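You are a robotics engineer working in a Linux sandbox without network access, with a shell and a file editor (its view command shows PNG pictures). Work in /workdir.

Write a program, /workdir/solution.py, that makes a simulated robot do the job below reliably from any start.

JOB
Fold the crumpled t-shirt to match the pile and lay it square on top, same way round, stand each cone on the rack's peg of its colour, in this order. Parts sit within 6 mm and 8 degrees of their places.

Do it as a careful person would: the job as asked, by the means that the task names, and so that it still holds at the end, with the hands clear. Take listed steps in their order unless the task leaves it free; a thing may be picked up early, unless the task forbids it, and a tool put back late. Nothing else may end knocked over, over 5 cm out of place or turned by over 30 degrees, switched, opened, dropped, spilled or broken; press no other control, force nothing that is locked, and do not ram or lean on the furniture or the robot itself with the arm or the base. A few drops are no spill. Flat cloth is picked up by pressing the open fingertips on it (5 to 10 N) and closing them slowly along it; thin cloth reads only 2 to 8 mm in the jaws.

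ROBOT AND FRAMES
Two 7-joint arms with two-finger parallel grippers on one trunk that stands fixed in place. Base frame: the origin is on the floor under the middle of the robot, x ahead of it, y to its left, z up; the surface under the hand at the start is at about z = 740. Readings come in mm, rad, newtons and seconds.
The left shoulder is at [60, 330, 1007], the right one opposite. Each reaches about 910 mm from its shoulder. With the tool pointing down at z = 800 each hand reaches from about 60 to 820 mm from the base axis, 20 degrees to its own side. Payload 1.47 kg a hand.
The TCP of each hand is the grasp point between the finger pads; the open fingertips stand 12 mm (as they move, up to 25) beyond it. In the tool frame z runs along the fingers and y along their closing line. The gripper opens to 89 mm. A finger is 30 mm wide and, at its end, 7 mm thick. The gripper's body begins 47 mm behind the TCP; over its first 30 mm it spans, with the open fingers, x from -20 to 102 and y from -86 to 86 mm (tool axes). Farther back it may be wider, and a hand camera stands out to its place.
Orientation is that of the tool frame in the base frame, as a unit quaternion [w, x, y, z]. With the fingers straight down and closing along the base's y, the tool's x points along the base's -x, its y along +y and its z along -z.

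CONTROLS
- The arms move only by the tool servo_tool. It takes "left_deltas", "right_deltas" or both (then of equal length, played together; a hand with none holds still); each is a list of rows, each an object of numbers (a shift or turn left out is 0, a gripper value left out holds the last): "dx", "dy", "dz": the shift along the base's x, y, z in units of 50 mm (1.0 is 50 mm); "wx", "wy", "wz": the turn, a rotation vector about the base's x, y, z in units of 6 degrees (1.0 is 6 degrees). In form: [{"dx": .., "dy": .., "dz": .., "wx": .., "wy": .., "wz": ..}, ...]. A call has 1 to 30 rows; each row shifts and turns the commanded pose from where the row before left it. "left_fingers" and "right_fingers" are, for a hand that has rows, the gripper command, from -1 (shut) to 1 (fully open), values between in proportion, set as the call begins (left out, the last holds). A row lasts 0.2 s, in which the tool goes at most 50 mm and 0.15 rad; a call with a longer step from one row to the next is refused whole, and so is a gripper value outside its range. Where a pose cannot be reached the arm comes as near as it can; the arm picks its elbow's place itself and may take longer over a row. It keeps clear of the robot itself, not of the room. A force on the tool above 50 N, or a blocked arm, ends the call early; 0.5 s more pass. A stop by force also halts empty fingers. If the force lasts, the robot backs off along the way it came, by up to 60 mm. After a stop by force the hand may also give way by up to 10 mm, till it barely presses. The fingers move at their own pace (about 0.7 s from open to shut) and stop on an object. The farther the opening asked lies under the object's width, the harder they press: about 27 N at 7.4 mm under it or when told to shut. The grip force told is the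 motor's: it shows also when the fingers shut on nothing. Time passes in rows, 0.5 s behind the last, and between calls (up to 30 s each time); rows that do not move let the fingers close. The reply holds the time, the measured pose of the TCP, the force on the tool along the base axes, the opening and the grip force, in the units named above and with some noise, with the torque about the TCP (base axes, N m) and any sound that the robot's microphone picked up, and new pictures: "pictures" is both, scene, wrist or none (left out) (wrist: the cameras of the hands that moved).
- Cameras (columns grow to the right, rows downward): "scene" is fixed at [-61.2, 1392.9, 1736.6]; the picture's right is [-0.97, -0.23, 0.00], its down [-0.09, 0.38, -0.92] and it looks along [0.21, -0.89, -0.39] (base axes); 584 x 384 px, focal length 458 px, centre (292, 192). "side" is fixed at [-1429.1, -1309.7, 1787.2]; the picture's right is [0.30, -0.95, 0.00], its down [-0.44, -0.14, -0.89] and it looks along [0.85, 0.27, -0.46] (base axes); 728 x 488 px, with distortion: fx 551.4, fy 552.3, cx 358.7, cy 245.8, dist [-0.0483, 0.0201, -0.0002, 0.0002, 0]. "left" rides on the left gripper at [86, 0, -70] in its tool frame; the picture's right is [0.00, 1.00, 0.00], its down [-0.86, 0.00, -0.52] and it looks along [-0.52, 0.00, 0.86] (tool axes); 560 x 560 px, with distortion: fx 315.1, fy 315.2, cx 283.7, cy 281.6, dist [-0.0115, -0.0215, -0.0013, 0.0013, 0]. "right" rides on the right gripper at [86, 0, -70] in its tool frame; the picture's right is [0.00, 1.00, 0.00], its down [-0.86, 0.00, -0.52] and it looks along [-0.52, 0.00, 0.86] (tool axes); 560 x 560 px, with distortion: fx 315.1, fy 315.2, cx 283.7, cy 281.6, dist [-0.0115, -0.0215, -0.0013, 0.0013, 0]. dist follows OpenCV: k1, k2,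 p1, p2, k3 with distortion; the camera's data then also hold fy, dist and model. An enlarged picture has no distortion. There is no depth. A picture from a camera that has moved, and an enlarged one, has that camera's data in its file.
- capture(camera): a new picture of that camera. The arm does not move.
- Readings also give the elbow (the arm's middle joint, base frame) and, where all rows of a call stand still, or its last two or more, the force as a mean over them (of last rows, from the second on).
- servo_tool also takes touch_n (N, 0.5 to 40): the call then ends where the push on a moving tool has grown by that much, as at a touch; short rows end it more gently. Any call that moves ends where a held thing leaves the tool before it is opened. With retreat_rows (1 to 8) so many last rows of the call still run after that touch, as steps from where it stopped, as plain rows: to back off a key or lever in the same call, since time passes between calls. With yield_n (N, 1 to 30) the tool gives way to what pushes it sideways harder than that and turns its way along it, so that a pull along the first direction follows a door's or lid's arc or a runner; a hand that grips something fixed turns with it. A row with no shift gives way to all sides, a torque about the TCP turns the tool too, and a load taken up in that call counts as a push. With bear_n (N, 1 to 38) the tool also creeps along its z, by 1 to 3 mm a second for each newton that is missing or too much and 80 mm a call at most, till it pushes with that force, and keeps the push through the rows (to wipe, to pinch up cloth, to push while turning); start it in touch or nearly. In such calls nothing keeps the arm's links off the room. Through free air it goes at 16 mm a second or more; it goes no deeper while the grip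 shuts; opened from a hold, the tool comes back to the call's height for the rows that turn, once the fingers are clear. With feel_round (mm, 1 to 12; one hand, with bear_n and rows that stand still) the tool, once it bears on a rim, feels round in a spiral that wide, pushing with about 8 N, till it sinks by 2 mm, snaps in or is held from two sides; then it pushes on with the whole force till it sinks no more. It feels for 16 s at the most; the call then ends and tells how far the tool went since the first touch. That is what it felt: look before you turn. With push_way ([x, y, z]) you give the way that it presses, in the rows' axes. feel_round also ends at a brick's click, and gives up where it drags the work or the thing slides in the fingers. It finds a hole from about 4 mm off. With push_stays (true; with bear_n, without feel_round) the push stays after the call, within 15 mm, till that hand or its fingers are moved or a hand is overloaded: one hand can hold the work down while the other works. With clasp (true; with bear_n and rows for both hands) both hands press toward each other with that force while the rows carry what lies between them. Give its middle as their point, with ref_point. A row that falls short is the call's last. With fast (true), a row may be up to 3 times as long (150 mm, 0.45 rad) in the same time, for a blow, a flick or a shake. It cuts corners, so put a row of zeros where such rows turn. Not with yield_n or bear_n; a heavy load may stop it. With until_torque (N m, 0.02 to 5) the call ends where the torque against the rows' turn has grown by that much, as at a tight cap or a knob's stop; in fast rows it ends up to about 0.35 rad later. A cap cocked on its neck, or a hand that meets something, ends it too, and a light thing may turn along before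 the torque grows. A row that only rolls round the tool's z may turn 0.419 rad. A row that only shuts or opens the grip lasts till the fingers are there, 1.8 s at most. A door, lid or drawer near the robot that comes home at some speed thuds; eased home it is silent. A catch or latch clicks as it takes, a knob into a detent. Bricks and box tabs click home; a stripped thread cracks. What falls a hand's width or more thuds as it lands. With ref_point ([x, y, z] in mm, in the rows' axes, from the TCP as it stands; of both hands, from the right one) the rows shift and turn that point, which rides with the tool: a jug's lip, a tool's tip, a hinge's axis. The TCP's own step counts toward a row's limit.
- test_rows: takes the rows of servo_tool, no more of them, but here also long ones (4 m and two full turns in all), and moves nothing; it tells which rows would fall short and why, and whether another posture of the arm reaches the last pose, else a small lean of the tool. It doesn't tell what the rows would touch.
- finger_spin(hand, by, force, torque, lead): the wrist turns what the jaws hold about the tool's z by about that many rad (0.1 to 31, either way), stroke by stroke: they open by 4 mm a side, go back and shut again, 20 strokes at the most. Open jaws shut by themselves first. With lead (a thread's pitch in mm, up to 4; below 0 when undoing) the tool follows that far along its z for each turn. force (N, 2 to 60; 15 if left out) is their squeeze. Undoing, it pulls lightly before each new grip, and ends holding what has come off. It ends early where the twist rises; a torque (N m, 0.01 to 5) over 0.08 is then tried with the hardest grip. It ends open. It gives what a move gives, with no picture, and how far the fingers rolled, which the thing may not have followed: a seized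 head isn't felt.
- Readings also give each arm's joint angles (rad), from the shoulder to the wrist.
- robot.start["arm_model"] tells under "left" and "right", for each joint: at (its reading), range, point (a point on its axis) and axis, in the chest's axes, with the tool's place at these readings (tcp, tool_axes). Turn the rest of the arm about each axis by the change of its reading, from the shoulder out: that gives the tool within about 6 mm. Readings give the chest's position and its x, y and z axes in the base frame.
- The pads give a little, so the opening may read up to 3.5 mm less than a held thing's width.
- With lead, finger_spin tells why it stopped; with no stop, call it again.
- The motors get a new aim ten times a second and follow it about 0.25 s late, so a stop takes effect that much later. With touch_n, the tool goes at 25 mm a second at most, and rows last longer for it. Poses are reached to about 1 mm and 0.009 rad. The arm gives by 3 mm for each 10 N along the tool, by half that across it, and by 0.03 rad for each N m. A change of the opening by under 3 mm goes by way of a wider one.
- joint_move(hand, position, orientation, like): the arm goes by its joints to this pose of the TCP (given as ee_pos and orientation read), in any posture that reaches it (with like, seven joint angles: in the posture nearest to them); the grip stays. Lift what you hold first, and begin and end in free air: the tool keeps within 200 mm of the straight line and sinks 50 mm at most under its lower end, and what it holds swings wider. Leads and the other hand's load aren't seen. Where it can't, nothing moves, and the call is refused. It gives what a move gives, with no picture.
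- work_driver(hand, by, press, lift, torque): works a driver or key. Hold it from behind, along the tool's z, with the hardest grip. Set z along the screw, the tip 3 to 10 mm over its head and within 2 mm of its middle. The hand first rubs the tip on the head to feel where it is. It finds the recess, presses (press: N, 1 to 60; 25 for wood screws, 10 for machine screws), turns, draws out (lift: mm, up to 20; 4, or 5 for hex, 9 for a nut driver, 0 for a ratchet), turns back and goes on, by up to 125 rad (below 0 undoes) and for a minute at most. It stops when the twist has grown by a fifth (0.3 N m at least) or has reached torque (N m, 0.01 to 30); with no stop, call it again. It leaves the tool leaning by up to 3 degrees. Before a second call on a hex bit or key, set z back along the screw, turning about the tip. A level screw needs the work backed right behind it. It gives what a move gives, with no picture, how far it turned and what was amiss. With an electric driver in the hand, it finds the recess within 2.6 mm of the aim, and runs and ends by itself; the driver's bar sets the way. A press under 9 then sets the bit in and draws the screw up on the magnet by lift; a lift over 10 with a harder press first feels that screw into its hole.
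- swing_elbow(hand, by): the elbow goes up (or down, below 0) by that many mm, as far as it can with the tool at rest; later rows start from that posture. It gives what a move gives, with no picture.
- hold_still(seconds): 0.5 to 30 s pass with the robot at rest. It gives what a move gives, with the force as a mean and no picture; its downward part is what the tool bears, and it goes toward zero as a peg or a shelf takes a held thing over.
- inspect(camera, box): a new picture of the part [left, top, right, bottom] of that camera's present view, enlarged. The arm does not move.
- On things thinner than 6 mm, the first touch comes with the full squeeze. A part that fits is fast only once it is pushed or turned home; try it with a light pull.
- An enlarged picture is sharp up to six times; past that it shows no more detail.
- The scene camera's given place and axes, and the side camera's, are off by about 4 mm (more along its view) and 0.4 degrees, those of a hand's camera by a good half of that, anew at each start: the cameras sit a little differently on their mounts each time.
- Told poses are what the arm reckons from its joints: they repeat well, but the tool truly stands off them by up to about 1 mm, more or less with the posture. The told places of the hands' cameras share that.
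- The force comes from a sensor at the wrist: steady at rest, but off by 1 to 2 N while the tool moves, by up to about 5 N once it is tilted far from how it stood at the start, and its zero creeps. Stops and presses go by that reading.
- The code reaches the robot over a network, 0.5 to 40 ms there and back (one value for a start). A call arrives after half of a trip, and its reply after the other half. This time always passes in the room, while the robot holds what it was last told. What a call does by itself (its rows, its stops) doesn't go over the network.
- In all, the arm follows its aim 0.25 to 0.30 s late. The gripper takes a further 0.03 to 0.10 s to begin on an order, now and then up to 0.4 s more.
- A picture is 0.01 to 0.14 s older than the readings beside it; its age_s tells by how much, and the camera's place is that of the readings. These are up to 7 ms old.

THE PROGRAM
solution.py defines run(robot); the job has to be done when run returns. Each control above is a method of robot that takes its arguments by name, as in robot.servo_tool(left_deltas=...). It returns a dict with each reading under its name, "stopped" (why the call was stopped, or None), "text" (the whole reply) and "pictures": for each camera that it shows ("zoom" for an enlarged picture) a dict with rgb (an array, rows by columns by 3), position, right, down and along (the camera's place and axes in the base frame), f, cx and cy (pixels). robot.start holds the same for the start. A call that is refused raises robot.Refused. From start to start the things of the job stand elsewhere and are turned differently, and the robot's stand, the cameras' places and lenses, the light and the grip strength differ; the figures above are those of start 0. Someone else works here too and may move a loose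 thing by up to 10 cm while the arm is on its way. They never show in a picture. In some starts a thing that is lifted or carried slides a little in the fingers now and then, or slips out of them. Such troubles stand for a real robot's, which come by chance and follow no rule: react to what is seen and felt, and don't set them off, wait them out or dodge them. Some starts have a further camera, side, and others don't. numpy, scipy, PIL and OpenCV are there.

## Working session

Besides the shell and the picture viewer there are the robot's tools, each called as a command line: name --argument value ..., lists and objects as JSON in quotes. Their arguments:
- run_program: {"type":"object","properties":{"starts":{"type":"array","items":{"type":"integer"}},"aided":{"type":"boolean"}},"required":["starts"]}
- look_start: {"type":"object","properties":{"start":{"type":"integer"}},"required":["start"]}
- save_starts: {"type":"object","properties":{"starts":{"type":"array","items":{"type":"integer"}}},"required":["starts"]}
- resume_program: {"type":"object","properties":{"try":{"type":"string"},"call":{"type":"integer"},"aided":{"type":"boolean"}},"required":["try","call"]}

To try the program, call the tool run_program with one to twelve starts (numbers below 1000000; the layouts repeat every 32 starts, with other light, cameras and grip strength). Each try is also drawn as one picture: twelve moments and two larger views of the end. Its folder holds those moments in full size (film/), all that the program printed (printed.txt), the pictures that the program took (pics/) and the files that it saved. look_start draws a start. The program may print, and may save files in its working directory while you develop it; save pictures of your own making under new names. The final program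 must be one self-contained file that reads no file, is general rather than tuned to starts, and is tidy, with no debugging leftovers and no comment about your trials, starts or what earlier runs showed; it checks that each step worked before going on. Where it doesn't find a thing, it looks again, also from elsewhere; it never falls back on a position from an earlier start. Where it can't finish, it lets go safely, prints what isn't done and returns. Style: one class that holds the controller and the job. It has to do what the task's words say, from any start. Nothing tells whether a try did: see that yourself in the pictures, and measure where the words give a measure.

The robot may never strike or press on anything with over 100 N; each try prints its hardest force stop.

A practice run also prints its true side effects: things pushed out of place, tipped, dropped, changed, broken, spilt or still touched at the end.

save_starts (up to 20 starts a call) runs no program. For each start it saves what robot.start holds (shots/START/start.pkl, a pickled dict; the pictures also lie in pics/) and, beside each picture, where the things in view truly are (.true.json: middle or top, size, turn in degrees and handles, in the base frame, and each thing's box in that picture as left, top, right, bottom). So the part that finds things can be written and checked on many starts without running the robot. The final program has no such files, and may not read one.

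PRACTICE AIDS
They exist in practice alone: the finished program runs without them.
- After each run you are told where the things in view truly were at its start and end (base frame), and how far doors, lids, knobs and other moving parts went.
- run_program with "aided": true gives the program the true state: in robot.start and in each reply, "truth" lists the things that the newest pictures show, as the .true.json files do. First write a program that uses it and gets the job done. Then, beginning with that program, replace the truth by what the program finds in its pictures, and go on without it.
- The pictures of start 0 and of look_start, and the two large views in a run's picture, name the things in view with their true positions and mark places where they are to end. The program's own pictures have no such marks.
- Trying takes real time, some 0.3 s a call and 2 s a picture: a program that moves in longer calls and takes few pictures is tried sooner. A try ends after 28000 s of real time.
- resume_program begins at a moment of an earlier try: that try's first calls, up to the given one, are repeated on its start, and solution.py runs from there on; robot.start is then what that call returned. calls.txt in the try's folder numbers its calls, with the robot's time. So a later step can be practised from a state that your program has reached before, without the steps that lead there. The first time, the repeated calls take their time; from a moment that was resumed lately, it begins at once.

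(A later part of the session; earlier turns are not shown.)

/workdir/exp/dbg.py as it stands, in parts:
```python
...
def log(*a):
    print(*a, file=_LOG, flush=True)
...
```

run_program --starts '[160,161,162,164,170,175,178,179,180,181,187,189]' --aided true

```text
start 160: the program ran to its end; ended at 777 s after 522 calls; force stops 0; side effects: none; picture: runs/025_start160/film.png
truly, at the start (base frame, mm): teal t-shirt middle [755.0, 465.0, 772.0], its own corners (two of the hem, then the upper outer ends) [[677.0, 475.0, 741.0], [749.0, 470.0, 741.0], [786.0, 359.0, 741.0], [715.0, 550.0, 741.0]], the middle of its top edge [834.0, 428.0, 745.0], 21% lying open; peg rack middle [604.0, -311.0, 768.0], turned -151.0 degrees; batch thread cone middle [505.0, -545.0, 782.0], turned -40.0 degrees; batch thread cone middle [346.0, -458.0, 788.0], turned 17.0 degrees; batch thread cone middle [376.0, -222.0, 782.0], turned 9.0 degrees; batch thread cone middle [310.0, -146.0, 782.0], turned -31.0 degrees; batch thread cone middle [306.0, -356.0, 788.0], turned -132.0 degrees; thread board middle [368.0, -372.0, 743.0], turned -83.0 degrees; folded teal t-shirt middle [410.0, 373.0, 798.0], turned -91.0 degrees; folded teal t-shirt middle [414.0, 366.0, 777.0], turned -90.0 degrees; folded teal t-shirt middle [415.0, 374.0, 756.0], turned -93.0 degrees; t-shirt board middle [414.0, 372.0, 743.0], turned -92.0 degrees
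truly, at the end (base frame, mm): teal t-shirt middle [394.0, 372.0, 823.0], its own corners (two of the hem, then the upper outer ends) [[480.0, 402.0, 810.0], [483.0, 311.0, 812.0], [398.0, 322.0, 822.0], [412.0, 378.0, 822.0]], the middle of its top edge [497.0, 369.0, 810.0], 27% lying open; peg rack middle [604.0, -311.0, 768.0], turned -151.0 degrees; batch thread cone middle [681.0, -304.0, 798.0], turned -40.0 degrees; batch thread cone middle [619.0, -339.0, 798.0], turned 58.0 degrees; batch thread cone middle [556.0, -375.0, 798.0], turned 53.0 degrees; batch thread cone middle [621.0, -265.0, 798.0], turned -33.0 degrees; batch thread cone middle [556.0, -301.0, 798.0], turned -133.0 degrees; elastic spindle middle [437.0, -740.0, 768.0], turned -90.0 degrees; folded teal t-shirt middle [410.0, 373.0, 798.0], turned -91.0 degrees; folded teal t-shirt middle [414.0, 366.0, 777.0], turned -90.0 degrees; thread board middle [368.0, -372.0, 743.0], turned -83.0 degrees; folded teal t-shirt middle [415.0, 374.0, 756.0], turned -93.0 degrees; t-shirt board middle [414.0, 372.0, 743.0], turned -92.0 degrees
the cloth was not caught
the cloth was not caught
the cloth was not caught
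the cloth was not caught
the cloth was not caught
the cloth was not caught
the cloth was not caught
the shirt is nowhere to be seen
the shirt is nowhere to be seen
the shirt is nowhere to be seen
the shirt is nowhere to be seen
the shirt is nowhere to be seen
the shirt is nowhere to be seen
the shirt is nowhere to be seen
the shirt is nowhere to be seen
the shirt is nowhere to be seen
the shirt is nowhere to be seen
the shirt is nowhere to be seen
the shirt is nowhere to be seen

start 161: the program ran to its end; ended at 803 s after 519 calls; force stops 0; side effects: none; picture: runs/025_start161/film.png
truly, at the start (base frame, mm): teal t-shirt middle [686.0, 506.0, 772.0], its own corners (two of the hem, then the upper outer ends) [[607.0, 517.0, 741.0], [680.0, 511.0, 741.0], [715.0, 399.0, 741.0], [647.0, 592.0, 741.0]], the middle of its top edge [763.0, 467.0, 745.0], 21% lying open; peg rack middle [551.0, -276.0, 768.0], turned -137.0 degrees; batch thread cone middle [236.0, -291.0, 786.0], turned 62.0 degrees; batch thread cone middle [270.0, -145.0, 782.0], turned -52.0 degrees; batch thread cone middle [311.0, -154.0, 756.0], turned 4.0 degrees; batch thread cone middle [364.0, -531.0, 782.0], turned 146.0 degrees; batch thread cone middle [279.0, -499.0, 755.0], turned 179.0 degrees; thread board middle [317.0, -325.0, 743.0], turned -90.0 degrees
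truly, at the end (base frame, mm): teal t-shirt middle [344.0, 465.0, 824.0], its own corners (two of the hem, then the upper outer ends) [[431.0, 497.0, 817.0], [414.0, 402.0, 825.0], [354.0, 443.0, 821.0], [346.0, 513.0, 818.0]], the middle of its top edge [456.0, 483.0, 810.0], 27% lying open; peg rack middle [551.0, -276.0, 768.0], turned -137.0 degrees; batch thread cone middle [236.0, -291.0, 786.0], turned 62.0 degrees; batch thread cone middle [573.0, -299.0, 798.0], turned -46.0 degrees; batch thread cone middle [520.0, -349.0, 798.0], turned -107.0 degrees; batch thread cone middle [556.0, -229.0, 798.0], turned 121.0 degrees; batch thread cone middle [503.0, -279.0, 798.0], turned -101.0 degrees; folded teal t-shirt middle [360.0, 468.0, 798.0], turned -85.0 degrees; folded teal t-shirt middle [366.0, 467.0, 777.0], turned -84.0 degrees; elastic spindle middle [387.0, -690.0, 768.0], turned -90.0 degrees; folded teal t-shirt middle [364.0, 469.0, 756.0], turned -86.0 degrees; t-shirt board middle [364.0, 468.0, 743.0], turned -85.0 degrees; hemmed pair of shorts middle [582.0, -625.0, 771.0], its own corners (two of the hem, then the upper outer ends) [[567.0, -607.0, 741.0], [569.0, -689.0, 741.0], [633.0, -685.0, 743.0], [634.0, -564.0, 742.0]], the middle of its top edge [644.0, -623.0, 741.0], 16% lying open
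something is in the fingers' way at the red cone
Trying again: something is in the fingers' way at the red cone
the white cone can't be made out
Trying again: the white cone can't be made out
something is in the fingers' way at the red cone
Trying again: something is in the fingers' way at the red cone
the white cone can't be made out
Trying again: the white cone can't be made out
something is in the fingers' way at the red cone
Trying again: something is in the fingers' way at the red cone
something is in the fingers' way at the red cone
Trying again: something is in the fingers' way at the red cone
the cloth was not caught
the cloth was not caught
the cloth was not caught
the cloth was not caught
the cloth was not caught
the cloth was not caught
the cloth was not caught
the shirt is nowhere to be seen
Not done: these cones are not on their pegs: red

start 162: the program ran to its end; ended at 787 s after 526 calls; force stops 0; side effects: none; picture: runs/025_start162/film.png
truly, at the start (base frame, mm): teal t-shirt middle [720.0, 318.0, 772.0], its own corners (two of the hem, then the upper outer ends) [[642.0, 335.0, 741.0], [715.0, 324.0, 741.0], [742.0, 210.0, 741.0], [687.0, 407.0, 741.0]], the middle of its top edge [795.0, 275.0, 745.0], 21% lying open; peg rack middle [626.0, -434.0, 768.0], turned 99.0 degrees; batch thread cone middle [393.0, -318.0, 782.0], turned 147.0 degrees; batch thread cone middle [270.0, -353.0, 782.0], turned -171.0 degrees; batch thread cone middle [404.0, -633.0, 782.0], turned 167.0 degrees; batch thread cone middle [473.0, -441.0, 782.0], turned -50.0 degrees; batch thread cone middle [493.0, -349.0, 782.0], turned -179.0 degrees; thread board middle [367.0, -475.0, 743.0], turned -90.0 degrees; folded teal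 t-shirt middle [428.0, 299.0, 798.0], turned -93.0 degrees; elastic spindle middle [437.0, -840.0, 768.0], turned -90.0 degrees; folded teal t-shirt middle [431.0, 290.0, 777.0], turned -92.0 degrees; folded teal t-shirt middle [432.0, 299.0, 756.0], turned -94.0 degrees; t-shirt board middle [432.0, 297.0, 743.0], turned -93.0 degrees
truly, at the end (base frame, mm): teal t-shirt middle [411.0, 304.0, 822.0], its own corners (two of the hem, then the upper outer ends) [[509.0, 332.0, 818.0], [488.0, 282.0, 833.0], [426.0, 245.0, 817.0], [408.0, 355.0, 817.0]], the middle of its top edge [515.0, 290.0, 817.0], 27% lying open; peg rack middle [626.0, -434.0, 768.0], turned 99.0 degrees; batch thread cone middle [605.0, -510.0, 798.0], turned -162.0 degrees; batch thread cone middle [593.0, -440.0, 798.0], turned -170.0 degrees; batch thread cone middle [582.0, -367.0, 798.0], turned 133.0 degrees; batch thread cone middle [663.0, -465.0, 798.0], turned -50.0 degrees; batch thread cone middle [650.0, -393.0, 798.0], turned 164.0 degrees; thread board middle [367.0, -475.0, 743.0], turned -90.0 degrees; elastic spindle middle [437.0, -840.0, 768.0], turned -90.0 degrees
the cloth was not caught
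the cloth was not caught
the cloth was not caught
the cloth was not caught
the cloth was not caught
the cloth was not caught
the cloth was not caught
the shirt is nowhere to be seen
the shirt is nowhere to be seen
the shirt is nowhere to be seen
the shirt is nowhere to be seen
the shirt is nowhere to be seen
the shirt is nowhere to be seen
the shirt is nowhere to be seen
the shirt is nowhere to be seen
the shirt is nowhere to be seen
the shirt is nowhere to be seen

start 164: the program ran to its end; ended at 785 s after 538 calls; force stops 0; side effects: none; picture: runs/025_start164/film.png
truly, at the start (base frame, mm): teal t-shirt middle [712.0, 161.0, 772.0], its own corners (two of the hem, then the upper outer ends) [[633.0, 172.0, 741.0], [706.0, 166.0, 741.0], [740.0, 54.0, 741.0], [673.0, 247.0, 741.0]], the middle of its top edge [789.0, 122.0, 745.0], 21% lying open; peg rack middle [580.0, -593.0, 768.0], turned -171.0 degrees; batch thread cone middle [503.0, -792.0, 782.0], turned 77.0 degrees; batch thread cone middle [338.0, -487.0, 782.0], turned 120.0 degrees; batch thread cone middle [398.0, -636.0, 788.0], turned 99.0 degrees; batch thread cone middle [367.0, -846.0, 782.0], turned 157.0 degrees; batch thread cone middle [431.0, -732.0, 788.0], turned 46.0 degrees; folded teal t-shirt middle [421.0, 114.0, 798.0], turned -84.0 degrees; folded teal t-shirt middle [427.0, 112.0, 777.0], turned -83.0 degrees; folded teal t-shirt middle [425.0, 114.0, 756.0], turned -85.0 degrees; t-shirt board middle [425.0, 113.0, 743.0], turned -84.0 degrees; thread board middle [378.0, -679.0, 743.0], turned -95.0 degrees
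truly, at the end (base frame, mm): teal t-shirt middle [405.0, 110.0, 823.0], its own corners (two of the hem, then the upper outer ends) [[478.0, 173.0, 817.0], [490.0, 90.0, 821.0], [452.0, 34.0, 824.0], [419.0, 162.0, 820.0]], the middle of its top edge [514.0, 123.0, 811.0], 25% lying open; peg rack middle [580.0, -593.0, 768.0], turned -171.0 degrees; batch thread cone middle [655.0, -613.0, 798.0], turned 77.0 degrees; batch thread cone middle [584.0, -625.0, 798.0], turned 130.0 degrees; batch thread cone middle [515.0, -635.0, 798.0], turned 125.0 degrees; batch thread cone middle [611.0, -556.0, 798.0], turned 157.0 degrees; batch thread cone middle [537.0, -568.0, 798.0], turned 46.0 degrees; thread board middle [378.0, -679.0, 743.0], turned -95.0 degrees
the cloth was not caught
the cloth was not caught
the cloth was not caught
the cloth was not caught
the cloth was not caught
the cloth was not caught
the cloth was not caught
the shirt is nowhere to be seen
the shirt is nowhere to be seen
the shirt is nowhere to be seen
the shirt is nowhere to be seen
the shirt is nowhere to be seen
the shirt is nowhere to be seen
the shirt is nowhere to be seen
the shirt is nowhere to be seen
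the shirt is nowhere to be seen
the shirt is nowhere to be seen
the shirt is nowhere to be seen
the shirt is nowhere to be seen
the shirt is nowhere to be seen

start 170: the program ran to its end; ended at 804 s after 538 calls; force stops 0; side effects: none; picture: runs/025_start170/film.png
truly, at the start (base frame, mm): teal t-shirt middle [696.0, 523.0, 772.0], its own corners (two of the hem, then the upper outer ends) [[622.0, 494.0, 741.0], [688.0, 524.0, 741.0], [773.0, 445.0, 741.0], [620.0, 579.0, 741.0]], the middle of its top edge [782.0, 528.0, 745.0], 21% lying open; peg rack middle [491.0, -312.0, 768.0], turned -81.0 degrees; batch thread cone middle [243.0, -105.0, 782.0], turned -156.0 degrees; batch thread cone middle [440.0, -499.0, 782.0], turned -64.0 degrees; batch thread cone middle [370.0, -179.0, 782.0], turned 59.0 degrees; batch thread cone middle [253.0, -490.0, 782.0], turned -67.0 degrees; batch thread cone middle [282.0, -358.0, 788.0], turned 56.0 degrees; elastic spindle middle [387.0, -690.0, 768.0], turned -90.0 degrees; hemmed pair of shorts middle [582.0, -625.0, 771.0], its own corners (two of the hem, then the upper outer ends) [[567.0, -607.0, 741.0], [569.0, -689.0, 741.0], [633.0, -685.0, 743.0], [634.0, -564.0, 742.0]], the middle of its top edge [644.0, -623.0, 741.0], 16% lying open; thread board middle [317.0, -325.0, 743.0], turned -90.0 degrees
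truly, at the end (base frame, mm): teal t-shirt middle [372.0, 448.0, 826.0], its own corners (two of the hem, then the upper outer ends) [[469.0, 480.0, 812.0], [451.0, 441.0, 818.0], [359.0, 413.0, 817.0], [390.0, 474.0, 824.0]], the middle of its top edge [461.0, 430.0, 810.0], 24% lying open; peg rack middle [492.0, -312.0, 768.0], turned -81.0 degrees; batch thread cone middle [514.0, -236.0, 798.0], turned -104.0 degrees; batch thread cone middle [524.0, -307.0, 798.0], turned -82.0 degrees; batch thread cone middle [535.0, -377.0, 798.0], turned 58.0 degrees; batch thread cone middle [455.0, -281.0, 798.0], turned -101.0 degrees; batch thread cone middle [465.0, -351.0, 798.0], turned 57.0 degrees; folded teal t-shirt middle [387.0, 447.0, 798.0], turned -92.0 degrees; elastic spindle middle [387.0, -690.0, 768.0], turned -90.0 degrees; folded teal t-shirt middle [391.0, 440.0, 777.0], turned -91.0 degrees; folded teal t-shirt middle [392.0, 448.0, 756.0], turned -93.0 degrees; t-shirt board middle [392.0, 446.0, 743.0], turned -92.0 degrees; hemmed pair of shorts middle [582.0, -625.0, 771.0], its own corners (two of the hem, then the upper outer ends) [[567.0, -607.0, 741.0], [569.0, -689.0, 741.0], [633.0, -685.0, 743.0], [634.0, -564.0, 742.0]], the middle of its top edge [644.0, -623.0, 741.0], 16% lying open
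the cloth was not caught
the cloth was not caught
the cloth was not caught
the cloth was not caught
the cloth was not caught
the cloth was not caught
the cloth was not caught
the shirt is nowhere to be seen
the shirt is nowhere to be seen
the shirt is nowhere to be seen
the shirt is nowhere to be seen
the shirt is nowhere to be seen
the shirt is nowhere to be seen
the shirt is nowhere to be seen
the shirt is nowhere to be seen
the shirt is nowhere to be seen
the shirt is nowhere to be seen
the shirt is nowhere to be seen

start 175: the program ran to its end; ended at 786 s after 527 calls; force stops 0; side effects: none; picture: runs/025_start175/film.png
truly, at the start (base frame, mm): teal t-shirt middle [749.0, 195.0, 772.0], its own corners (two of the hem, then the upper outer ends) [[671.0, 181.0, 741.0], [742.0, 198.0, 741.0], [810.0, 103.0, 741.0], [685.0, 265.0, 741.0]], the middle of its top edge [835.0, 183.0, 745.0], 20% lying open; peg rack middle [651.0, -491.0, 768.0], turned -8.0 degrees; batch thread cone middle [485.0, -565.0, 788.0], turned -160.0 degrees; batch thread cone middle [458.0, -481.0, 785.0], turned 28.0 degrees; batch thread cone middle [400.0, -764.0, 782.0], turned 104.0 degrees; batch thread cone middle [370.0, -413.0, 782.0], turned -66.0 degrees; batch thread cone middle [616.0, -736.0, 782.0], turned 103.0 degrees; folded teal t-shirt middle [469.0, 139.0, 798.0], turned -80.0 degrees; folded teal t-shirt middle [475.0, 138.0, 777.0], turned -79.0 degrees; folded teal t-shirt middle [473.0, 140.0, 756.0], turned -82.0 degrees; t-shirt board middle [473.0, 139.0, 743.0], turned -80.0 degrees; thread board middle [426.0, -602.0, 743.0], turned -92.0 degrees
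truly, at the end (base frame, mm): teal t-shirt middle [464.0, 143.0, 825.0], its own corners (two of the hem, then the upper outer ends) [[527.0, 207.0, 815.0], [542.0, 107.0, 822.0], [456.0, 118.0, 828.0], [509.0, 215.0, 822.0]], the middle of its top edge [570.0, 157.0, 810.0], 27% lying open; peg rack middle [651.0, -491.0, 768.0], turned -8.0 degrees; batch thread cone middle [585.0, -449.0, 798.0], turned -177.0 degrees; batch thread cone middle [656.0, -459.0, 798.0], turned 32.0 degrees; batch thread cone middle [727.0, -469.0, 798.0], turned 104.0 degrees; batch thread cone middle [610.0, -519.0, 798.0], turned -65.0 degrees; batch thread cone middle [682.0, -527.0, 798.0], turned -146.0 degrees; thread board middle [426.0, -603.0, 743.0], turned -92.0 degrees
truly, parts that move: mailer right inner wall turns from 90 (shut) to 0 (open) degrees: 0 at the start, 0 to 0 on the way, 0 at the end; mailer right outer wall turns from 90 (shut) to 0 (open) degrees: 0 at the start, 0 to 0 on the way, 0 at the end; mailer right front ear turns from 90 (shut) to 0 (open) degrees: -0 at the start, -0 to -0 on the way, -0 at the end; mailer front wall turns from 90 (shut) to 0 (open) degrees: 0 at the start, 0 to 0 on the way, 0 at the end
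the cloth was not caught
the cloth was not caught
the cloth was not caught
the cloth was not caught
the cloth was not caught
the cloth was not caught
the cloth was not caught
the shirt is nowhere to be seen
the shirt is nowhere to be seen
the shirt is nowhere to be seen
the shirt is nowhere to be seen
the shirt is nowhere to be seen
the shirt is nowhere to be seen
the shirt is nowhere to be seen
the shirt is nowhere to be seen
the shirt is nowhere to be seen
the shirt is nowhere to be seen
the shirt is nowhere to be seen
the shirt is nowhere to be seen

start 178: the program ran to its end; ended at 792 s after 459 calls; force stops 1, the hardest at 50 N; side effects: none; picture: runs/025_start178/film.png
truly, at the start (base frame, mm): teal t-shirt middle [755.0, 484.0, 772.0], its own corners (two of the hem, then the upper outer ends) [[680.0, 508.0, 741.0], [750.0, 489.0, 741.0], [765.0, 374.0, 741.0], [732.0, 575.0, 741.0]], the middle of its top edge [825.0, 432.0, 745.0], 21% lying open; peg rack middle [575.0, -188.0, 768.0], turned -81.0 degrees; batch thread cone middle [346.0, -217.0, 786.0], turned -166.0 degrees; batch thread cone middle [618.0, -518.0, 782.0], turned 84.0 degrees; batch thread cone middle [415.0, -159.0, 757.0], turned -151.0 degrees; batch thread cone middle [301.0, -315.0, 782.0], turned -67.0 degrees; batch thread cone middle [529.0, -390.0, 782.0], turned -144.0 degrees; folded teal t-shirt middle [469.0, 447.0, 798.0], turned -103.0 degrees; folded teal t-shirt middle [470.0, 433.0, 777.0], turned -102.0 degrees; folded teal t-shirt middle [473.0, 447.0, 756.0], turned -104.0 degrees; thread board middle [417.0, -325.0, 743.0], turned -90.0 degrees; t-shirt board middle [473.0, 445.0, 743.0], turned -103.0 degrees
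truly, at the end (base frame, mm): teal t-shirt middle [545.0, 112.0, 745.0], its own corners (two of the hem, then the upper outer ends) [[768.0, -20.0, 757.0], [761.0, 288.0, 745.0], [469.0, 262.0, 741.0], [416.0, -78.0, 768.0]], the middle of its top edge [351.0, 94.0, 742.0], 91% lying open; peg rack middle [575.0, -188.0, 768.0], turned -81.0 degrees; batch thread cone middle [596.0, -113.0, 798.0], turned -117.0 degrees; batch thread cone middle [606.0, -184.0, 798.0], turned 84.0 degrees; batch thread cone middle [619.0, -253.0, 798.0], turned -4.0 degrees; batch thread cone middle [538.0, -159.0, 798.0], turned -67.0 degrees; batch thread cone middle [550.0, -232.0, 798.0], turned -102.0 degrees; folded teal t-shirt middle [470.0, 451.0, 798.0], turned -103.0 degrees; folded teal t-shirt middle [471.0, 438.0, 777.0], turned -102.0 degrees; elastic spindle middle [487.0, -690.0, 768.0], turned -90.0 degrees; folded teal t-shirt middle [474.0, 452.0, 756.0], turned -105.0 degrees; t-shirt board middle [473.0, 448.0, 743.0], turned -103.0 degrees
the cloth was not caught

start 179: the program ran to its end; ended at 736 s after 502 calls; force stops 0; side effects: none; picture: runs/025_start179/film.png
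truly, at the start (base frame, mm): teal t-shirt middle [640.0, 377.0, 772.0], its own corners (two of the hem, then the upper outer ends) [[561.0, 387.0, 741.0], [634.0, 381.0, 741.0], [669.0, 270.0, 741.0], [601.0, 463.0, 741.0]], the middle of its top edge [718.0, 338.0, 745.0], 20% lying open; peg rack middle [559.0, -484.0, 768.0], turned -57.0 degrees; batch thread cone middle [287.0, -234.0, 782.0], turned -32.0 degrees; batch thread cone middle [219.0, -429.0, 782.0], turned -178.0 degrees; batch thread cone middle [279.0, -576.0, 782.0], turned 1.0 degrees; batch thread cone middle [377.0, -452.0, 788.0], turned -102.0 degrees; batch thread cone middle [303.0, -299.0, 782.0], turned 91.0 degrees; elastic spindle middle [387.0, -790.0, 768.0], turned -90.0 degrees; folded teal t-shirt middle [368.0, 324.0, 798.0], turned -84.0 degrees; folded teal t-shirt middle [375.0, 322.0, 777.0], turned -83.0 degrees; folded teal t-shirt middle [373.0, 324.0, 756.0], turned -86.0 degrees; t-shirt board middle [373.0, 323.0, 743.0], turned -84.0 degrees
truly, at the end (base frame, mm): teal t-shirt middle [348.0, 324.0, 822.0], its own corners (two of the hem, then the upper outer ends) [[426.0, 367.0, 818.0], [421.0, 306.0, 822.0], [362.0, 280.0, 821.0], [347.0, 347.0, 821.0]], the middle of its top edge [457.0, 338.0, 810.0], 28% lying open; peg rack middle [559.0, -484.0, 768.0], turned -57.0 degrees; batch thread cone middle [546.0, -405.0, 798.0], turned 20.0 degrees; batch thread cone middle [585.0, -466.0, 798.0], turned -178.0 degrees; batch thread cone middle [625.0, -524.0, 798.0], turned 2.0 degrees; batch thread cone middle [512.0, -472.0, 798.0], turned -102.0 degrees; batch thread cone middle [554.0, -530.0, 798.0], turned 83.0 degrees; elastic spindle middle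 [387.0, -790.0, 768.0], turned -90.0 degrees; thread board middle [317.0, -425.0, 743.0], turned -90.0 degrees; folded teal t-shirt middle [368.0, 324.0, 798.0], turned -84.0 degrees; hemmed pair of shorts middle [581.0, -726.0, 771.0], its own corners (two of the hem, then the upper outer ends) [[567.0, -707.0, 741.0], [569.0, -790.0, 741.0], [633.0, -786.0, 743.0], [634.0, -665.0, 742.0]], the middle of its top edge [644.0, -723.0, 741.0], 16% lying open
the cloth was not caught
the cloth was not caught
the cloth was not caught
the cloth was not caught
the cloth was not caught
the cloth was not caught
the cloth was not caught
the shirt is nowhere to be seen
the shirt is nowhere to be seen
the shirt is nowhere to be seen
the shirt is nowhere to be seen
the shirt is nowhere to be seen
the shirt is nowhere to be seen
the shirt is nowhere to be seen
the shirt is nowhere to be seen
the shirt is nowhere to be seen

start 180: the program ran to its end; ended at 802 s after 442 calls; force stops 0; side effects: none; picture: runs/025_start180/film.png
truly, at the start (base frame, mm): teal t-shirt middle [793.0, 303.0, 772.0], its own corners (two of the hem, then the upper outer ends) [[719.0, 274.0, 741.0], [785.0, 304.0, 741.0], [871.0, 225.0, 741.0], [717.0, 359.0, 741.0]], the middle of its top edge [880.0, 308.0, 745.0], 20% lying open; peg rack middle [609.0, -540.0, 768.0], turned -69.0 degrees; batch thread cone middle [362.0, -486.0, 788.0], turned 9.0 degrees; batch thread cone middle [326.0, -570.0, 782.0], turned -148.0 degrees; batch thread cone middle [458.0, -349.0, 757.0], turned -10.0 degrees; batch thread cone middle [415.0, -569.0, 788.0], turned -102.0 degrees; batch thread cone middle [309.0, -368.0, 755.0], turned -122.0 degrees; thread board middle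 [417.0, -525.0, 743.0], turned -90.0 degrees; folded teal t-shirt middle [456.0, 241.0, 798.0], turned -81.0 degrees; folded teal t-shirt middle [462.0, 240.0, 777.0], turned -80.0 degrees; folded teal t-shirt middle [461.0, 242.0, 756.0], turned -82.0 degrees; t-shirt board middle [460.0, 241.0, 743.0], turned -81.0 degrees
truly, at the end (base frame, mm): teal t-shirt middle [445.0, 238.0, 821.0], its own corners (two of the hem, then the upper outer ends) [[511.0, 327.0, 826.0], [554.0, 183.0, 816.0], [468.0, 233.0, 822.0], [501.0, 247.0, 819.0]], the middle of its top edge [552.0, 259.0, 815.0], 31% lying open; peg rack middle [609.0, -540.0, 768.0], turned -69.0 degrees; batch thread cone middle [613.0, -463.0, 798.0], turned 79.0 degrees; batch thread cone middle [638.0, -530.0, 798.0], turned -173.0 degrees; batch thread cone middle [666.0, -597.0, 798.0], turned -40.0 degrees; batch thread cone middle [568.0, -520.0, 798.0], turned -101.0 degrees; batch thread cone middle [592.0, -586.0, 798.0], turned 14.0 degrees; thread board middle [417.0, -525.0, 743.0], turned -90.0 degrees
the cloth got away
Trying again: the cloth got away
the cloth was not caught
Trying again: the cloth was not caught
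Not done: the t-shirt does not lie neatly folded on the pile.

start 181: the program ran to its end; ended at 735 s after 500 calls; force stops 0; side effects: none; picture: runs/025_start181/film.png
truly, at the start (base frame, mm): teal t-shirt middle [689.0, 522.0, 772.0], its own corners (two of the hem, then the upper outer ends) [[610.0, 529.0, 741.0], [683.0, 527.0, 741.0], [723.0, 417.0, 741.0], [646.0, 606.0, 741.0]], the middle of its top edge [769.0, 487.0, 745.0], 20% lying open; peg rack middle [601.0, -131.0, 768.0], turned -77.0 degrees; batch thread cone middle [546.0, -392.0, 782.0], turned -65.0 degrees; batch thread cone middle [457.0, -458.0, 782.0], turned -85.0 degrees; batch thread cone middle [423.0, -124.0, 782.0], turned 63.0 degrees; batch thread cone middle [410.0, -216.0, 788.0], turned 144.0 degrees; batch thread cone middle [308.0, -51.0, 782.0], turned 56.0 degrees; thread board middle [367.0, -275.0, 743.0], turned -90.0 degrees; folded teal t-shirt middle [421.0, 486.0, 798.0], turned -77.0 degrees; folded teal t-shirt middle [428.0, 485.0, 777.0], turned -76.0 degrees; folded teal t-shirt middle [426.0, 488.0, 756.0], turned -79.0 degrees; t-shirt board middle [426.0, 486.0, 743.0], turned -77.0 degrees
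truly, at the end (base frame, mm): teal t-shirt middle [411.0, 491.0, 823.0], its own corners (two of the hem, then the upper outer ends) [[486.0, 527.0, 814.0], [494.0, 429.0, 811.0], [465.0, 497.0, 814.0], [460.0, 552.0, 819.0]], the middle of its top edge [509.0, 503.0, 811.0], 28% lying open; peg rack middle [601.0, -131.0, 768.0], turned -77.0 degrees; batch thread cone middle [546.0, -392.0, 782.0], turned -65.0 degrees; batch thread cone middle [457.0, -458.0, 782.0], turned -85.0 degrees; batch thread cone middle [601.0, -313.0, 782.0], turned 62.0 degrees; batch thread cone middle [410.0, -216.0, 788.0], turned 144.0 degrees; batch thread cone middle [496.0, -286.0, 782.0], turned 56.0 degrees; folded teal t-shirt middle [422.0, 484.0, 798.0], turned -77.0 degrees; folded teal t-shirt middle [428.0, 483.0, 777.0], turned -76.0 degrees; elastic spindle middle [437.0, -640.0, 768.0], turned -90.0 degrees; folded teal t-shirt middle [426.0, 488.0, 756.0], turned -79.0 degrees; t-shirt board middle [426.0, 486.0, 743.0], turned -77.0 degrees; stock thread cone middle [320.0, -1030.0, 1205.0], turned 90.0 degrees; stock thread cone middle [205.0, -1030.0, 1205.0], turned -170.0 degrees
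the cloth was not caught
Trying again: the cloth was not caught
the cloth was not caught
Trying again: the cloth was not caught
the cloth was not caught
Trying again: the cloth was not caught
the cloth was not caught
Trying again: the cloth was not caught
the cloth was not caught
Trying again: the cloth was not caught
the cloth was not caught
Trying again: the cloth was not caught
the cloth was not caught
Trying again: the cloth was not caught
the shirt is nowhere to be seen
Trying again: the shirt is nowhere to be seen
the shirt is nowhere to be seen
Trying again: the shirt is nowhere to be seen
the shirt is nowhere to be seen
Trying again: the shirt is nowhere to be seen
the shirt is nowhere to be seen
Trying again: the shirt is nowhere to be seen
the shirt is nowhere to be seen
Trying again: the shirt is nowhere to be seen
the shirt is nowhere to be seen
Trying again: the shirt is nowhere to be seen
the shirt is nowhere to be seen
Trying again: the shirt is nowhere to be seen
the shirt is nowhere to be seen
Trying again: the shirt is nowhere to be seen
the shirt is nowhere to be seen
Trying again: the shirt is nowhere to be seen
the shirt is nowhere to be seen
Trying again: the shirt is nowhere to be seen
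the shirt is nowhere to be seen
Trying again: the shirt is nowhere to be seen
the shirt is nowhere to be seen
Trying again: the shirt is nowhere to be seen
the shirt is nowhere to be seen
Trying again: the shirt is nowhere to be seen
the shirt is nowhere to be seen
Trying again: the shirt is nowhere to be seen
the shirt is nowhere to be seen
Trying again: the shirt is nowhere to be seen
the shirt is nowhere to be seen
Trying again: the shirt is nowhere to be seen
the shirt is nowhere to be seen
Trying again: the shirt is nowhere to be seen
the shirt is nowhere to be seen
Trying again: the shirt is nowhere to be seen
the shirt is nowhere to be seen
Trying again: the shirt is nowhere to be seen
the shirt is nowhere to be seen
Trying again: the shirt is nowhere to be seen
the shirt is nowhere to be seen
Trying again: the shirt is nowhere to be seen
the shirt is nowhere to be seen
Trying again: the shirt is nowhere to be seen
the shirt is nowhere to be seen
Trying again: the shirt is nowhere to be seen
the shirt is nowhere to be seen
Trying again: the shirt is nowhere to be seen
Not done: the t-shirt does not lie neatly folded on the pile.

start 187: the program ran to its end; ended at 806 s after 539 calls; force stops 0; side effects: none; picture: runs/025_start187/film.png
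truly, at the start (base frame, mm): teal t-shirt middle [735.0, 583.0, 772.0], its own corners (two of the hem, then the upper outer ends) [[661.0, 554.0, 741.0], [727.0, 584.0, 741.0], [812.0, 504.0, 741.0], [659.0, 639.0, 741.0]], the middle of its top edge [821.0, 587.0, 745.0], 21% lying open; peg rack middle [609.0, -323.0, 768.0], turned 168.0 degrees; batch thread cone middle [511.0, -144.0, 782.0], turned 89.0 degrees; batch thread cone middle [477.0, -486.0, 782.0], turned -73.0 degrees; batch thread cone middle [403.0, -144.0, 782.0], turned -150.0 degrees; batch thread cone middle [274.0, -309.0, 782.0], turned -34.0 degrees; batch thread cone middle [350.0, -297.0, 788.0], turned -71.0 degrees; thread board middle [367.0, -275.0, 743.0], turned -90.0 degrees; folded teal t-shirt middle [408.0, 477.0, 798.0], turned -91.0 degrees; folded teal t-shirt middle [413.0, 471.0, 777.0], turned -89.0 degrees; folded teal t-shirt middle [412.0, 478.0, 756.0], turned -92.0 degrees; t-shirt board middle [412.0, 476.0, 743.0], turned -91.0 degrees
truly, at the end (base frame, mm): teal t-shirt middle [388.0, 477.0, 825.0], its own corners (two of the hem, then the upper outer ends) [[484.0, 516.0, 810.0], [473.0, 453.0, 817.0], [379.0, 428.0, 819.0], [409.0, 506.0, 821.0]], the middle of its top edge [488.0, 462.0, 810.0], 25% lying open; peg rack middle [609.0, -323.0, 768.0], turned 168.0 degrees; batch thread cone middle [673.0, -367.0, 798.0], turned 63.0 degrees; batch thread cone middle [603.0, -352.0, 798.0], turned -73.0 degrees; batch thread cone middle [533.0, -339.0, 798.0], turned -148.0 degrees; batch thread cone middle [651.0, -297.0, 798.0], turned -34.0 degrees; batch thread cone middle [579.0, -283.0, 798.0], turned -79.0 degrees; folded teal t-shirt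 middle [408.0, 477.0, 798.0], turned -91.0 degrees; folded teal t-shirt middle [413.0, 471.0, 777.0], turned -89.0 degrees; elastic spindle middle [437.0, -640.0, 768.0], turned -90.0 degrees; folded teal t-shirt middle [412.0, 477.0, 756.0], turned -92.0 degrees; t-shirt board middle [412.0, 476.0, 743.0], turned -91.0 degrees; stock thread cone middle [320.0, -1030.0, 1205.0], turned 90.0 degrees; stock thread cone middle [205.0, -1030.0, 1205.0], turned -170.0 degrees
the cloth was not caught
the cloth was not caught
the cloth was not caught
the cloth was not caught
the cloth was not caught
the cloth was not caught
the cloth was not caught
the shirt is nowhere to be seen
the shirt is nowhere to be seen
the shirt is nowhere to be seen
the shirt is nowhere to be seen
the shirt is nowhere to be seen
the shirt is nowhere to be seen
the shirt is nowhere to be seen
the shirt is nowhere to be seen
the shirt is nowhere to be seen
the shirt is nowhere to be seen

start 189: the program ran to its end; ended at 800 s after 533 calls; force stops 0; side effects: none; picture: runs/025_start189/film.png
truly, at the start (base frame, mm): teal t-shirt middle [794.0, 260.0, 772.0], its own corners (two of the hem, then the upper outer ends) [[715.0, 255.0, 741.0], [787.0, 263.0, 741.0], [844.0, 161.0, 741.0], [738.0, 336.0, 741.0]], the middle of its top edge [878.0, 238.0, 745.0], 20% lying open; peg rack middle [684.0, -598.0, 768.0], turned -112.0 degrees; batch thread cone middle [392.0, -608.0, 785.0], turned -34.0 degrees; batch thread cone middle [424.0, -747.0, 782.0], turned 94.0 degrees; batch thread cone middle [513.0, -445.0, 785.0], turned 24.0 degrees; batch thread cone middle [383.0, -367.0, 782.0], turned -89.0 degrees; batch thread cone middle [618.0, -759.0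, 782.0], turned -71.0 degrees; folded teal t-shirt middle [515.0, 191.0, 798.0], turned -81.0 degrees; folded teal t-shirt middle [522.0, 190.0, 777.0], turned -80.0 degrees; folded teal t-shirt middle [520.0, 192.0, 756.0], turned -83.0 degrees; t-shirt board middle [520.0, 191.0, 743.0], turned -82.0 degrees
truly, at the end (base frame, mm): teal t-shirt middle [502.0, 187.0, 823.0], its own corners (two of the hem, then the upper outer ends) [[577.0, 227.0, 816.0], [566.0, 140.0, 820.0], [530.0, 140.0, 825.0], [518.0, 261.0, 824.0]], the middle of its top edge [609.0, 203.0, 810.0], 27% lying open; peg rack middle [684.0, -598.0, 768.0], turned -112.0 degrees; batch thread cone middle [741.0, -544.0, 798.0], turned -34.0 degrees; batch thread cone middle [715.0, -611.0, 798.0], turned 43.0 degrees; batch thread cone middle [689.0, -676.0, 798.0], turned 8.0 degrees; batch thread cone middle [668.0, -554.0, 798.0], turned -89.0 degrees; batch thread cone middle [643.0, -619.0, 798.0], turned -55.0 degrees; thread board middle [478.0, -567.0, 743.0], turned -92.0 degrees
truly, parts that move: mailer right front ear turns from 90 (shut) to 0 (open) degrees: -0 at the start, -0 to -0 on the way, -0 at the end; mailer front wall turns from 90 (shut) to 0 (open) degrees: 0 at the start, 0 to 0 on the way, 0 at the end; mailer left front ear turns from 90 (shut) to 0 (open) degrees: -0 at the start, -0 to -0 on the way, -0 at the end
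the cloth was not caught
the cloth was not caught
the cloth was not caught
the cloth was not caught
the cloth was not caught
the cloth was not caught
the cloth was not caught
the shirt is nowhere to be seen
the shirt is nowhere to be seen
the shirt is nowhere to be seen
the shirt is nowhere to be seen
the shirt is nowhere to be seen
the shirt is nowhere to be seen
the shirt is nowhere to be seen
the shirt is nowhere to be seen
```

```bash
cd /workdir; grep -A22 -m1 "step unstack" runs/025_start160/log.txt | cut -c1-170; for r in runs/025_*; do echo $r $(grep -E "^(size|onpile|shirt_done)" $r/log.txt | head -4 | tr '\n' ' ') ; grep -E "^-- step" $r/log.txt | awk '{print $3 $4}' | sed 's/unravelt/U/;s/spreadt/S/;s/fold_sleevest/FS/;s/fold_upt/FU/;s/unstackt/UN/;s/stackt/ST/' | head -22 | tr '\n' ' '; echo; done
```

```text
-- step unstack t496 {'spread': 2, 'fold_sleeves': 1, 'fold_up': 3, 'stack': 1, 'unstack': 1}
#284 se6 t499 | L 343,373,1190 y180 l16,0 w88.8 F0,-0,-0 J0.6,-0.9,-0.4 | R 300,-620,1100 y-215 l0,-0 w88.8 F-0,0,0 J-0.5,-0.4,-0.3  
#285 ca0 t499  
== s10_pile {'centre': [393.0, 372.0, 823.0], 'lies_open': 0.27, 'top_z': 848.0}
onpile [-114. -103.] [102.  98.]
#286 se5 t501 | L 487,424,995 y270 l-0,0 w88.8 F-0,-0,0 J0.3,-0.1,-0.5  
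#287 se4 t503 | L 486,425,863 y270 l0,-0 w24.0 F-0,-0,0 J0.3,0.0,-0.5  
#288 se2 t504 | L 486,425,858 y270 l0,-0 w24.0 F-0,-0,0 J0.3,0.1,-0.5  
#289 se1 t505 | L 486,425,858 y270 l0,-0 w0.0 F0,-0,0 J0.3,0.1,-0.5  
#290 se3 t506 | L 487,425,872 y270 l0,-0 w0.0 F-0,-0,-0 J0.3,0.0,-0.5  
#291 se1 t507 | L 487,425,872 y270 l0,-0 w30.0 F-0,-0,-0 J0.3,0.0,-0.5  
#292 se1 t508 | L 487,424,862 y270 l0,-0 w30.0 F-0,-0,0 J0.3,0.0,-0.5  
#293 se2 t509 | L 487,424,856 y270 l0,-0 w30.0 F-0,-0,0 J0.3,0.1,-0.5  
#294 se1 t510 | L 487,424,856 y270 l-0,0 w0.0 F-0,-0,0 J0.3,0.1,-0.5  
#295 se3 t511 | L 488,424,870 y270 l-0,0 w0.0 F-0,-0,0 J0.3,0.0,-0.5  
#296 se1 t512 | L 486,424,870 y270 l-0,0 w36.0 F-0,-0,0 J0.3,0.0,-0.5  
#297 se1 t513 | L 487,425,863 y270 l0,-0 w36.0 F0,-0,0 J0.3,0.0,-0.5  
#298 se2 t514 | L 487,425,857 y270 l0,-0 w36.0 F-0,-0,0 J0.3,0.1,-0.5  
#299 se1 t515 | L 487,425,857 y270 l-0,-0 w0.0 F-0,-0,0 J0.3,0.1,-0.5  
#300 se3 t516 | L 487,425,872 y270 l0,-0 w0.0 F-0,-0,0 J0.3,0.0,-0.5  
#301 se1 t518 | L 487,425,872 y270 l0,-0 w41.5 F-0,-0,0 J0.3,0.0,-0.5  
#302 se1 t519 | L 487,425,872 y270 l0,-0 w15.5 F-0,-0,0 J0.3,0.0,-0.5  
#303 se7 t520 | L 487,424,1042 y270 l0,-0 w15.5 F-0,-1,-0 J0.3,-0.2,-0.5  
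runs/025_start160 size [196. 180.] onpile [-114. -102.] [102. 98.] shirt_done True onpile [-114. -103.] [102. 98.]
U69 S94 S136 FS171 FU210 FU250 FU269 ST304 UN496 UN520 UN543 UN566 UN588 UN613 UN637 U659 U667 U677 U685 U693 U706 U715 
runs/025_start161 size [225. 178.] onpile [-119. -98.] [105. 94.] shirt_done True onpile [-119. -98.] [105. 95.]
U129 S155 S191 FS224 FU263 FU310 ST355 UN622 UN647 UN670 UN694 UN717 UN742 UN767 
runs/025_start162 size [214. 185.] onpile [-116. -93.] [102. 96.] shirt_done True onpile [-116. -93.] [102. 95.]
U102 S126 S161 FS198 FU238 FU284 ST317 UN502 UN526 UN551 UN573 UN594 UN618 UN641 U662 U675 U687 U697 U713 U726 U735 U746 
runs/025_start164 size [220. 183.] onpile [-116. -85.] [104. 91.] shirt_done True onpile [-115. -85.] [104. 91.]
U48 S72 S107 S142 FS173 FU217 FU258 FU277 ST323 UN511 UN534 UN556 UN579 UN601 UN623 UN645 U668 U676 U684 U693 U701 U710 
runs/025_start170 size [197. 171.] onpile [-115. -85.] [103. 88.] shirt_done True onpile [-115. -86.] [103. 88.]
U72 S93 S120 S152 S179 FS216 FU259 FU294 FU313 ST345 UN539 UN562 UN586 UN610 UN634 UN656 UN679 U703 U712 U721 U730 U738 
runs/025_start175 size [231. 180.] onpile [-113. -99.] [120. 97.] shirt_done True onpile [-113. -99.] [120. 98.]
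U98 S124 S160 FS196 FU241 FU279 ST317 UN510 UN535 UN556 UN580 UN604 UN627 UN650 U675 U684 U693 U702 U710 U722 U731 U739 
runs/025_start178 size [234. 194.] onpile [-115. -97.] [117. 106.] shirt_done True onpile [-115. -97.] [117. 106.]
U126 S147 S174 FS211 FU248 FU294 FU313 ST346 UN528 UN554 S573 S602 S640 S676 S709 S750 FS784 
runs/025_start179 size [205. 182.] onpile [-122. -92.] [104. 100.] shirt_done True onpile [-122. -93.] [104. 99.]
U70 S91 S126 FS159 FU195 FU245 ST278 UN462 UN485 UN509 UN531 UN553 UN576 UN598 U620 U634 U647 U659 U675 U686 U698 U710 
runs/025_start180 size [217. 205.] onpile [-112. -111.] [104. 117.] shirt_done False
U141 U170 S204 S240 FS271 U274 S298 S330 S362 S402 S434 FS475 S477 FS503 FU535 FU573 ST606 
runs/025_start181 size [238. 197.] onpile [-119. -112.] [113. 109.] onpile [-120. -112.] [113. 109.] onpile [-119. -112.] [114. 110.]
U71 S95 S129 FS160 FU197 FU224 ST270 UN303 UN327 UN361 UN391 UN419 UN447 UN477 U506 U514 U521 U532 U542 U550 U563 U571 
runs/025_start187 size [215. 173.] onpile [-117. -97.] [102. 93.] shirt_done True onpile [-117. -97.] [103. 93.]
U66 S92 S126 S158 S187 FS221 FU259 FU300 FU323 ST357 UN540 UN565 UN589 UN612 UN634 UN657 UN679 U703 U715 U724 U735 U745 
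runs/025_start189 size [229. 176.] onpile [-116. -97.] [113. 87.] shirt_done True onpile [-116. -97.] [113. 87.]
U101 S123 S158 S187 FS222 FU265 FU308 ST349 UN564 UN588 UN612 UN637 UN660 UN683 UN705 U729 U738 U746 U753 U761 U769 U781 
```

```bash
cd /workdir; python3 - <<'PY'
import glob,cv2,numpy as np,re,os
ims=[]
for r in sorted(glob.glob('runs/025_*')):
    f=sorted(glob.glob(r+'/s*_pile.png'))
    if not f: continue
    im=cv2.resize(cv2.imread(f[0]),(380,380),interpolation=cv2.INTER_CUBIC); cv2.putText(im,r[-3:]+' '+os.path.basename(f[0]),(3,14),0,0.5,(0,255,255),1); ims.append(im)
ims+=[np.zeros_like(ims[0])]*(-len(ims)%4)
cv2.imwrite('dev/v.jpg',np.vstack([np.hstack(ims[i:i+4]) for i in range(0,len(ims),4)]),[1,90])
for r in sorted(glob.glob('runs/025_*')):
    for l in open(r+'/log.txt'):
        if l.startswith('== z_side'):
            t=eval(l[10:]); c=np.array(t['corners'])[:,:2]; print(r[-3:], np.linalg.norm(c-np.roll(c,-1,0),axis=1).round(), t['top_z'], {k:v for k,v in t.items() if k not in('corners','own_corners','name','top_z')})
PY
```

```text
160 [169. 187. 193. 189.] 848.0 {'centre': [393.0, 372.0, 823.0], 'lies_open': 0.27, 'neck': [494.0, 371.0, 810.0]}
161 [164. 200. 193. 195.] 846.0 {'centre': [344.0, 465.0, 824.0], 'lies_open': 0.27, 'neck': [455.0, 483.0, 810.0]}
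162 [191. 190. 199. 162.] 842.0 {'centre': [411.0, 304.0, 822.0], 'lies_open': 0.27, 'neck': [514.0, 291.0, 817.0]}
164 [149. 205. 164. 198.] 845.0 {'centre': [405.0, 110.0, 823.0], 'lies_open': 0.25, 'neck': [514.0, 123.0, 811.0]}
170 [152. 197. 171. 196.] 856.0 {'centre': [371.0, 448.0, 827.0], 'lies_open': 0.23, 'neck': [459.0, 432.0, 810.0]}
175 [161. 205. 194. 201.] 849.0 {'centre': [463.0, 142.0, 826.0], 'lies_open': 0.27, 'neck': [568.0, 158.0, 810.0]}
178 [167. 210. 199. 176.] 850.0 {'centre': [466.0, 454.0, 823.0], 'lies_open': 0.27, 'neck': [569.0, 417.0, 822.0]}
179 [174. 200. 181. 207.] 844.0 {'centre': [349.0, 324.0, 822.0], 'lies_open': 0.28, 'neck': [457.0, 339.0, 810.0]}
180 [189. 193. 214. 188.] 853.0 {'centre': [445.0, 238.0, 821.0], 'lies_open': 0.31, 'neck': [552.0, 259.0, 815.0]}
181 [177. 163. 231. 201.] 856.0 {'centre': [411.0, 491.0, 823.0], 'lies_open': 0.28, 'neck': [509.0, 503.0, 811.0]}
187 [182. 186. 190. 175.] 851.0 {'centre': [388.0, 476.0, 825.0], 'lies_open': 0.25, 'neck': [485.0, 464.0, 810.0]}
189 [149. 214. 161. 216.] 846.0 {'centre': [502.0, 187.0, 824.0], 'lies_open': 0.26, 'neck': [609.0, 203.0, 810.0]}
```

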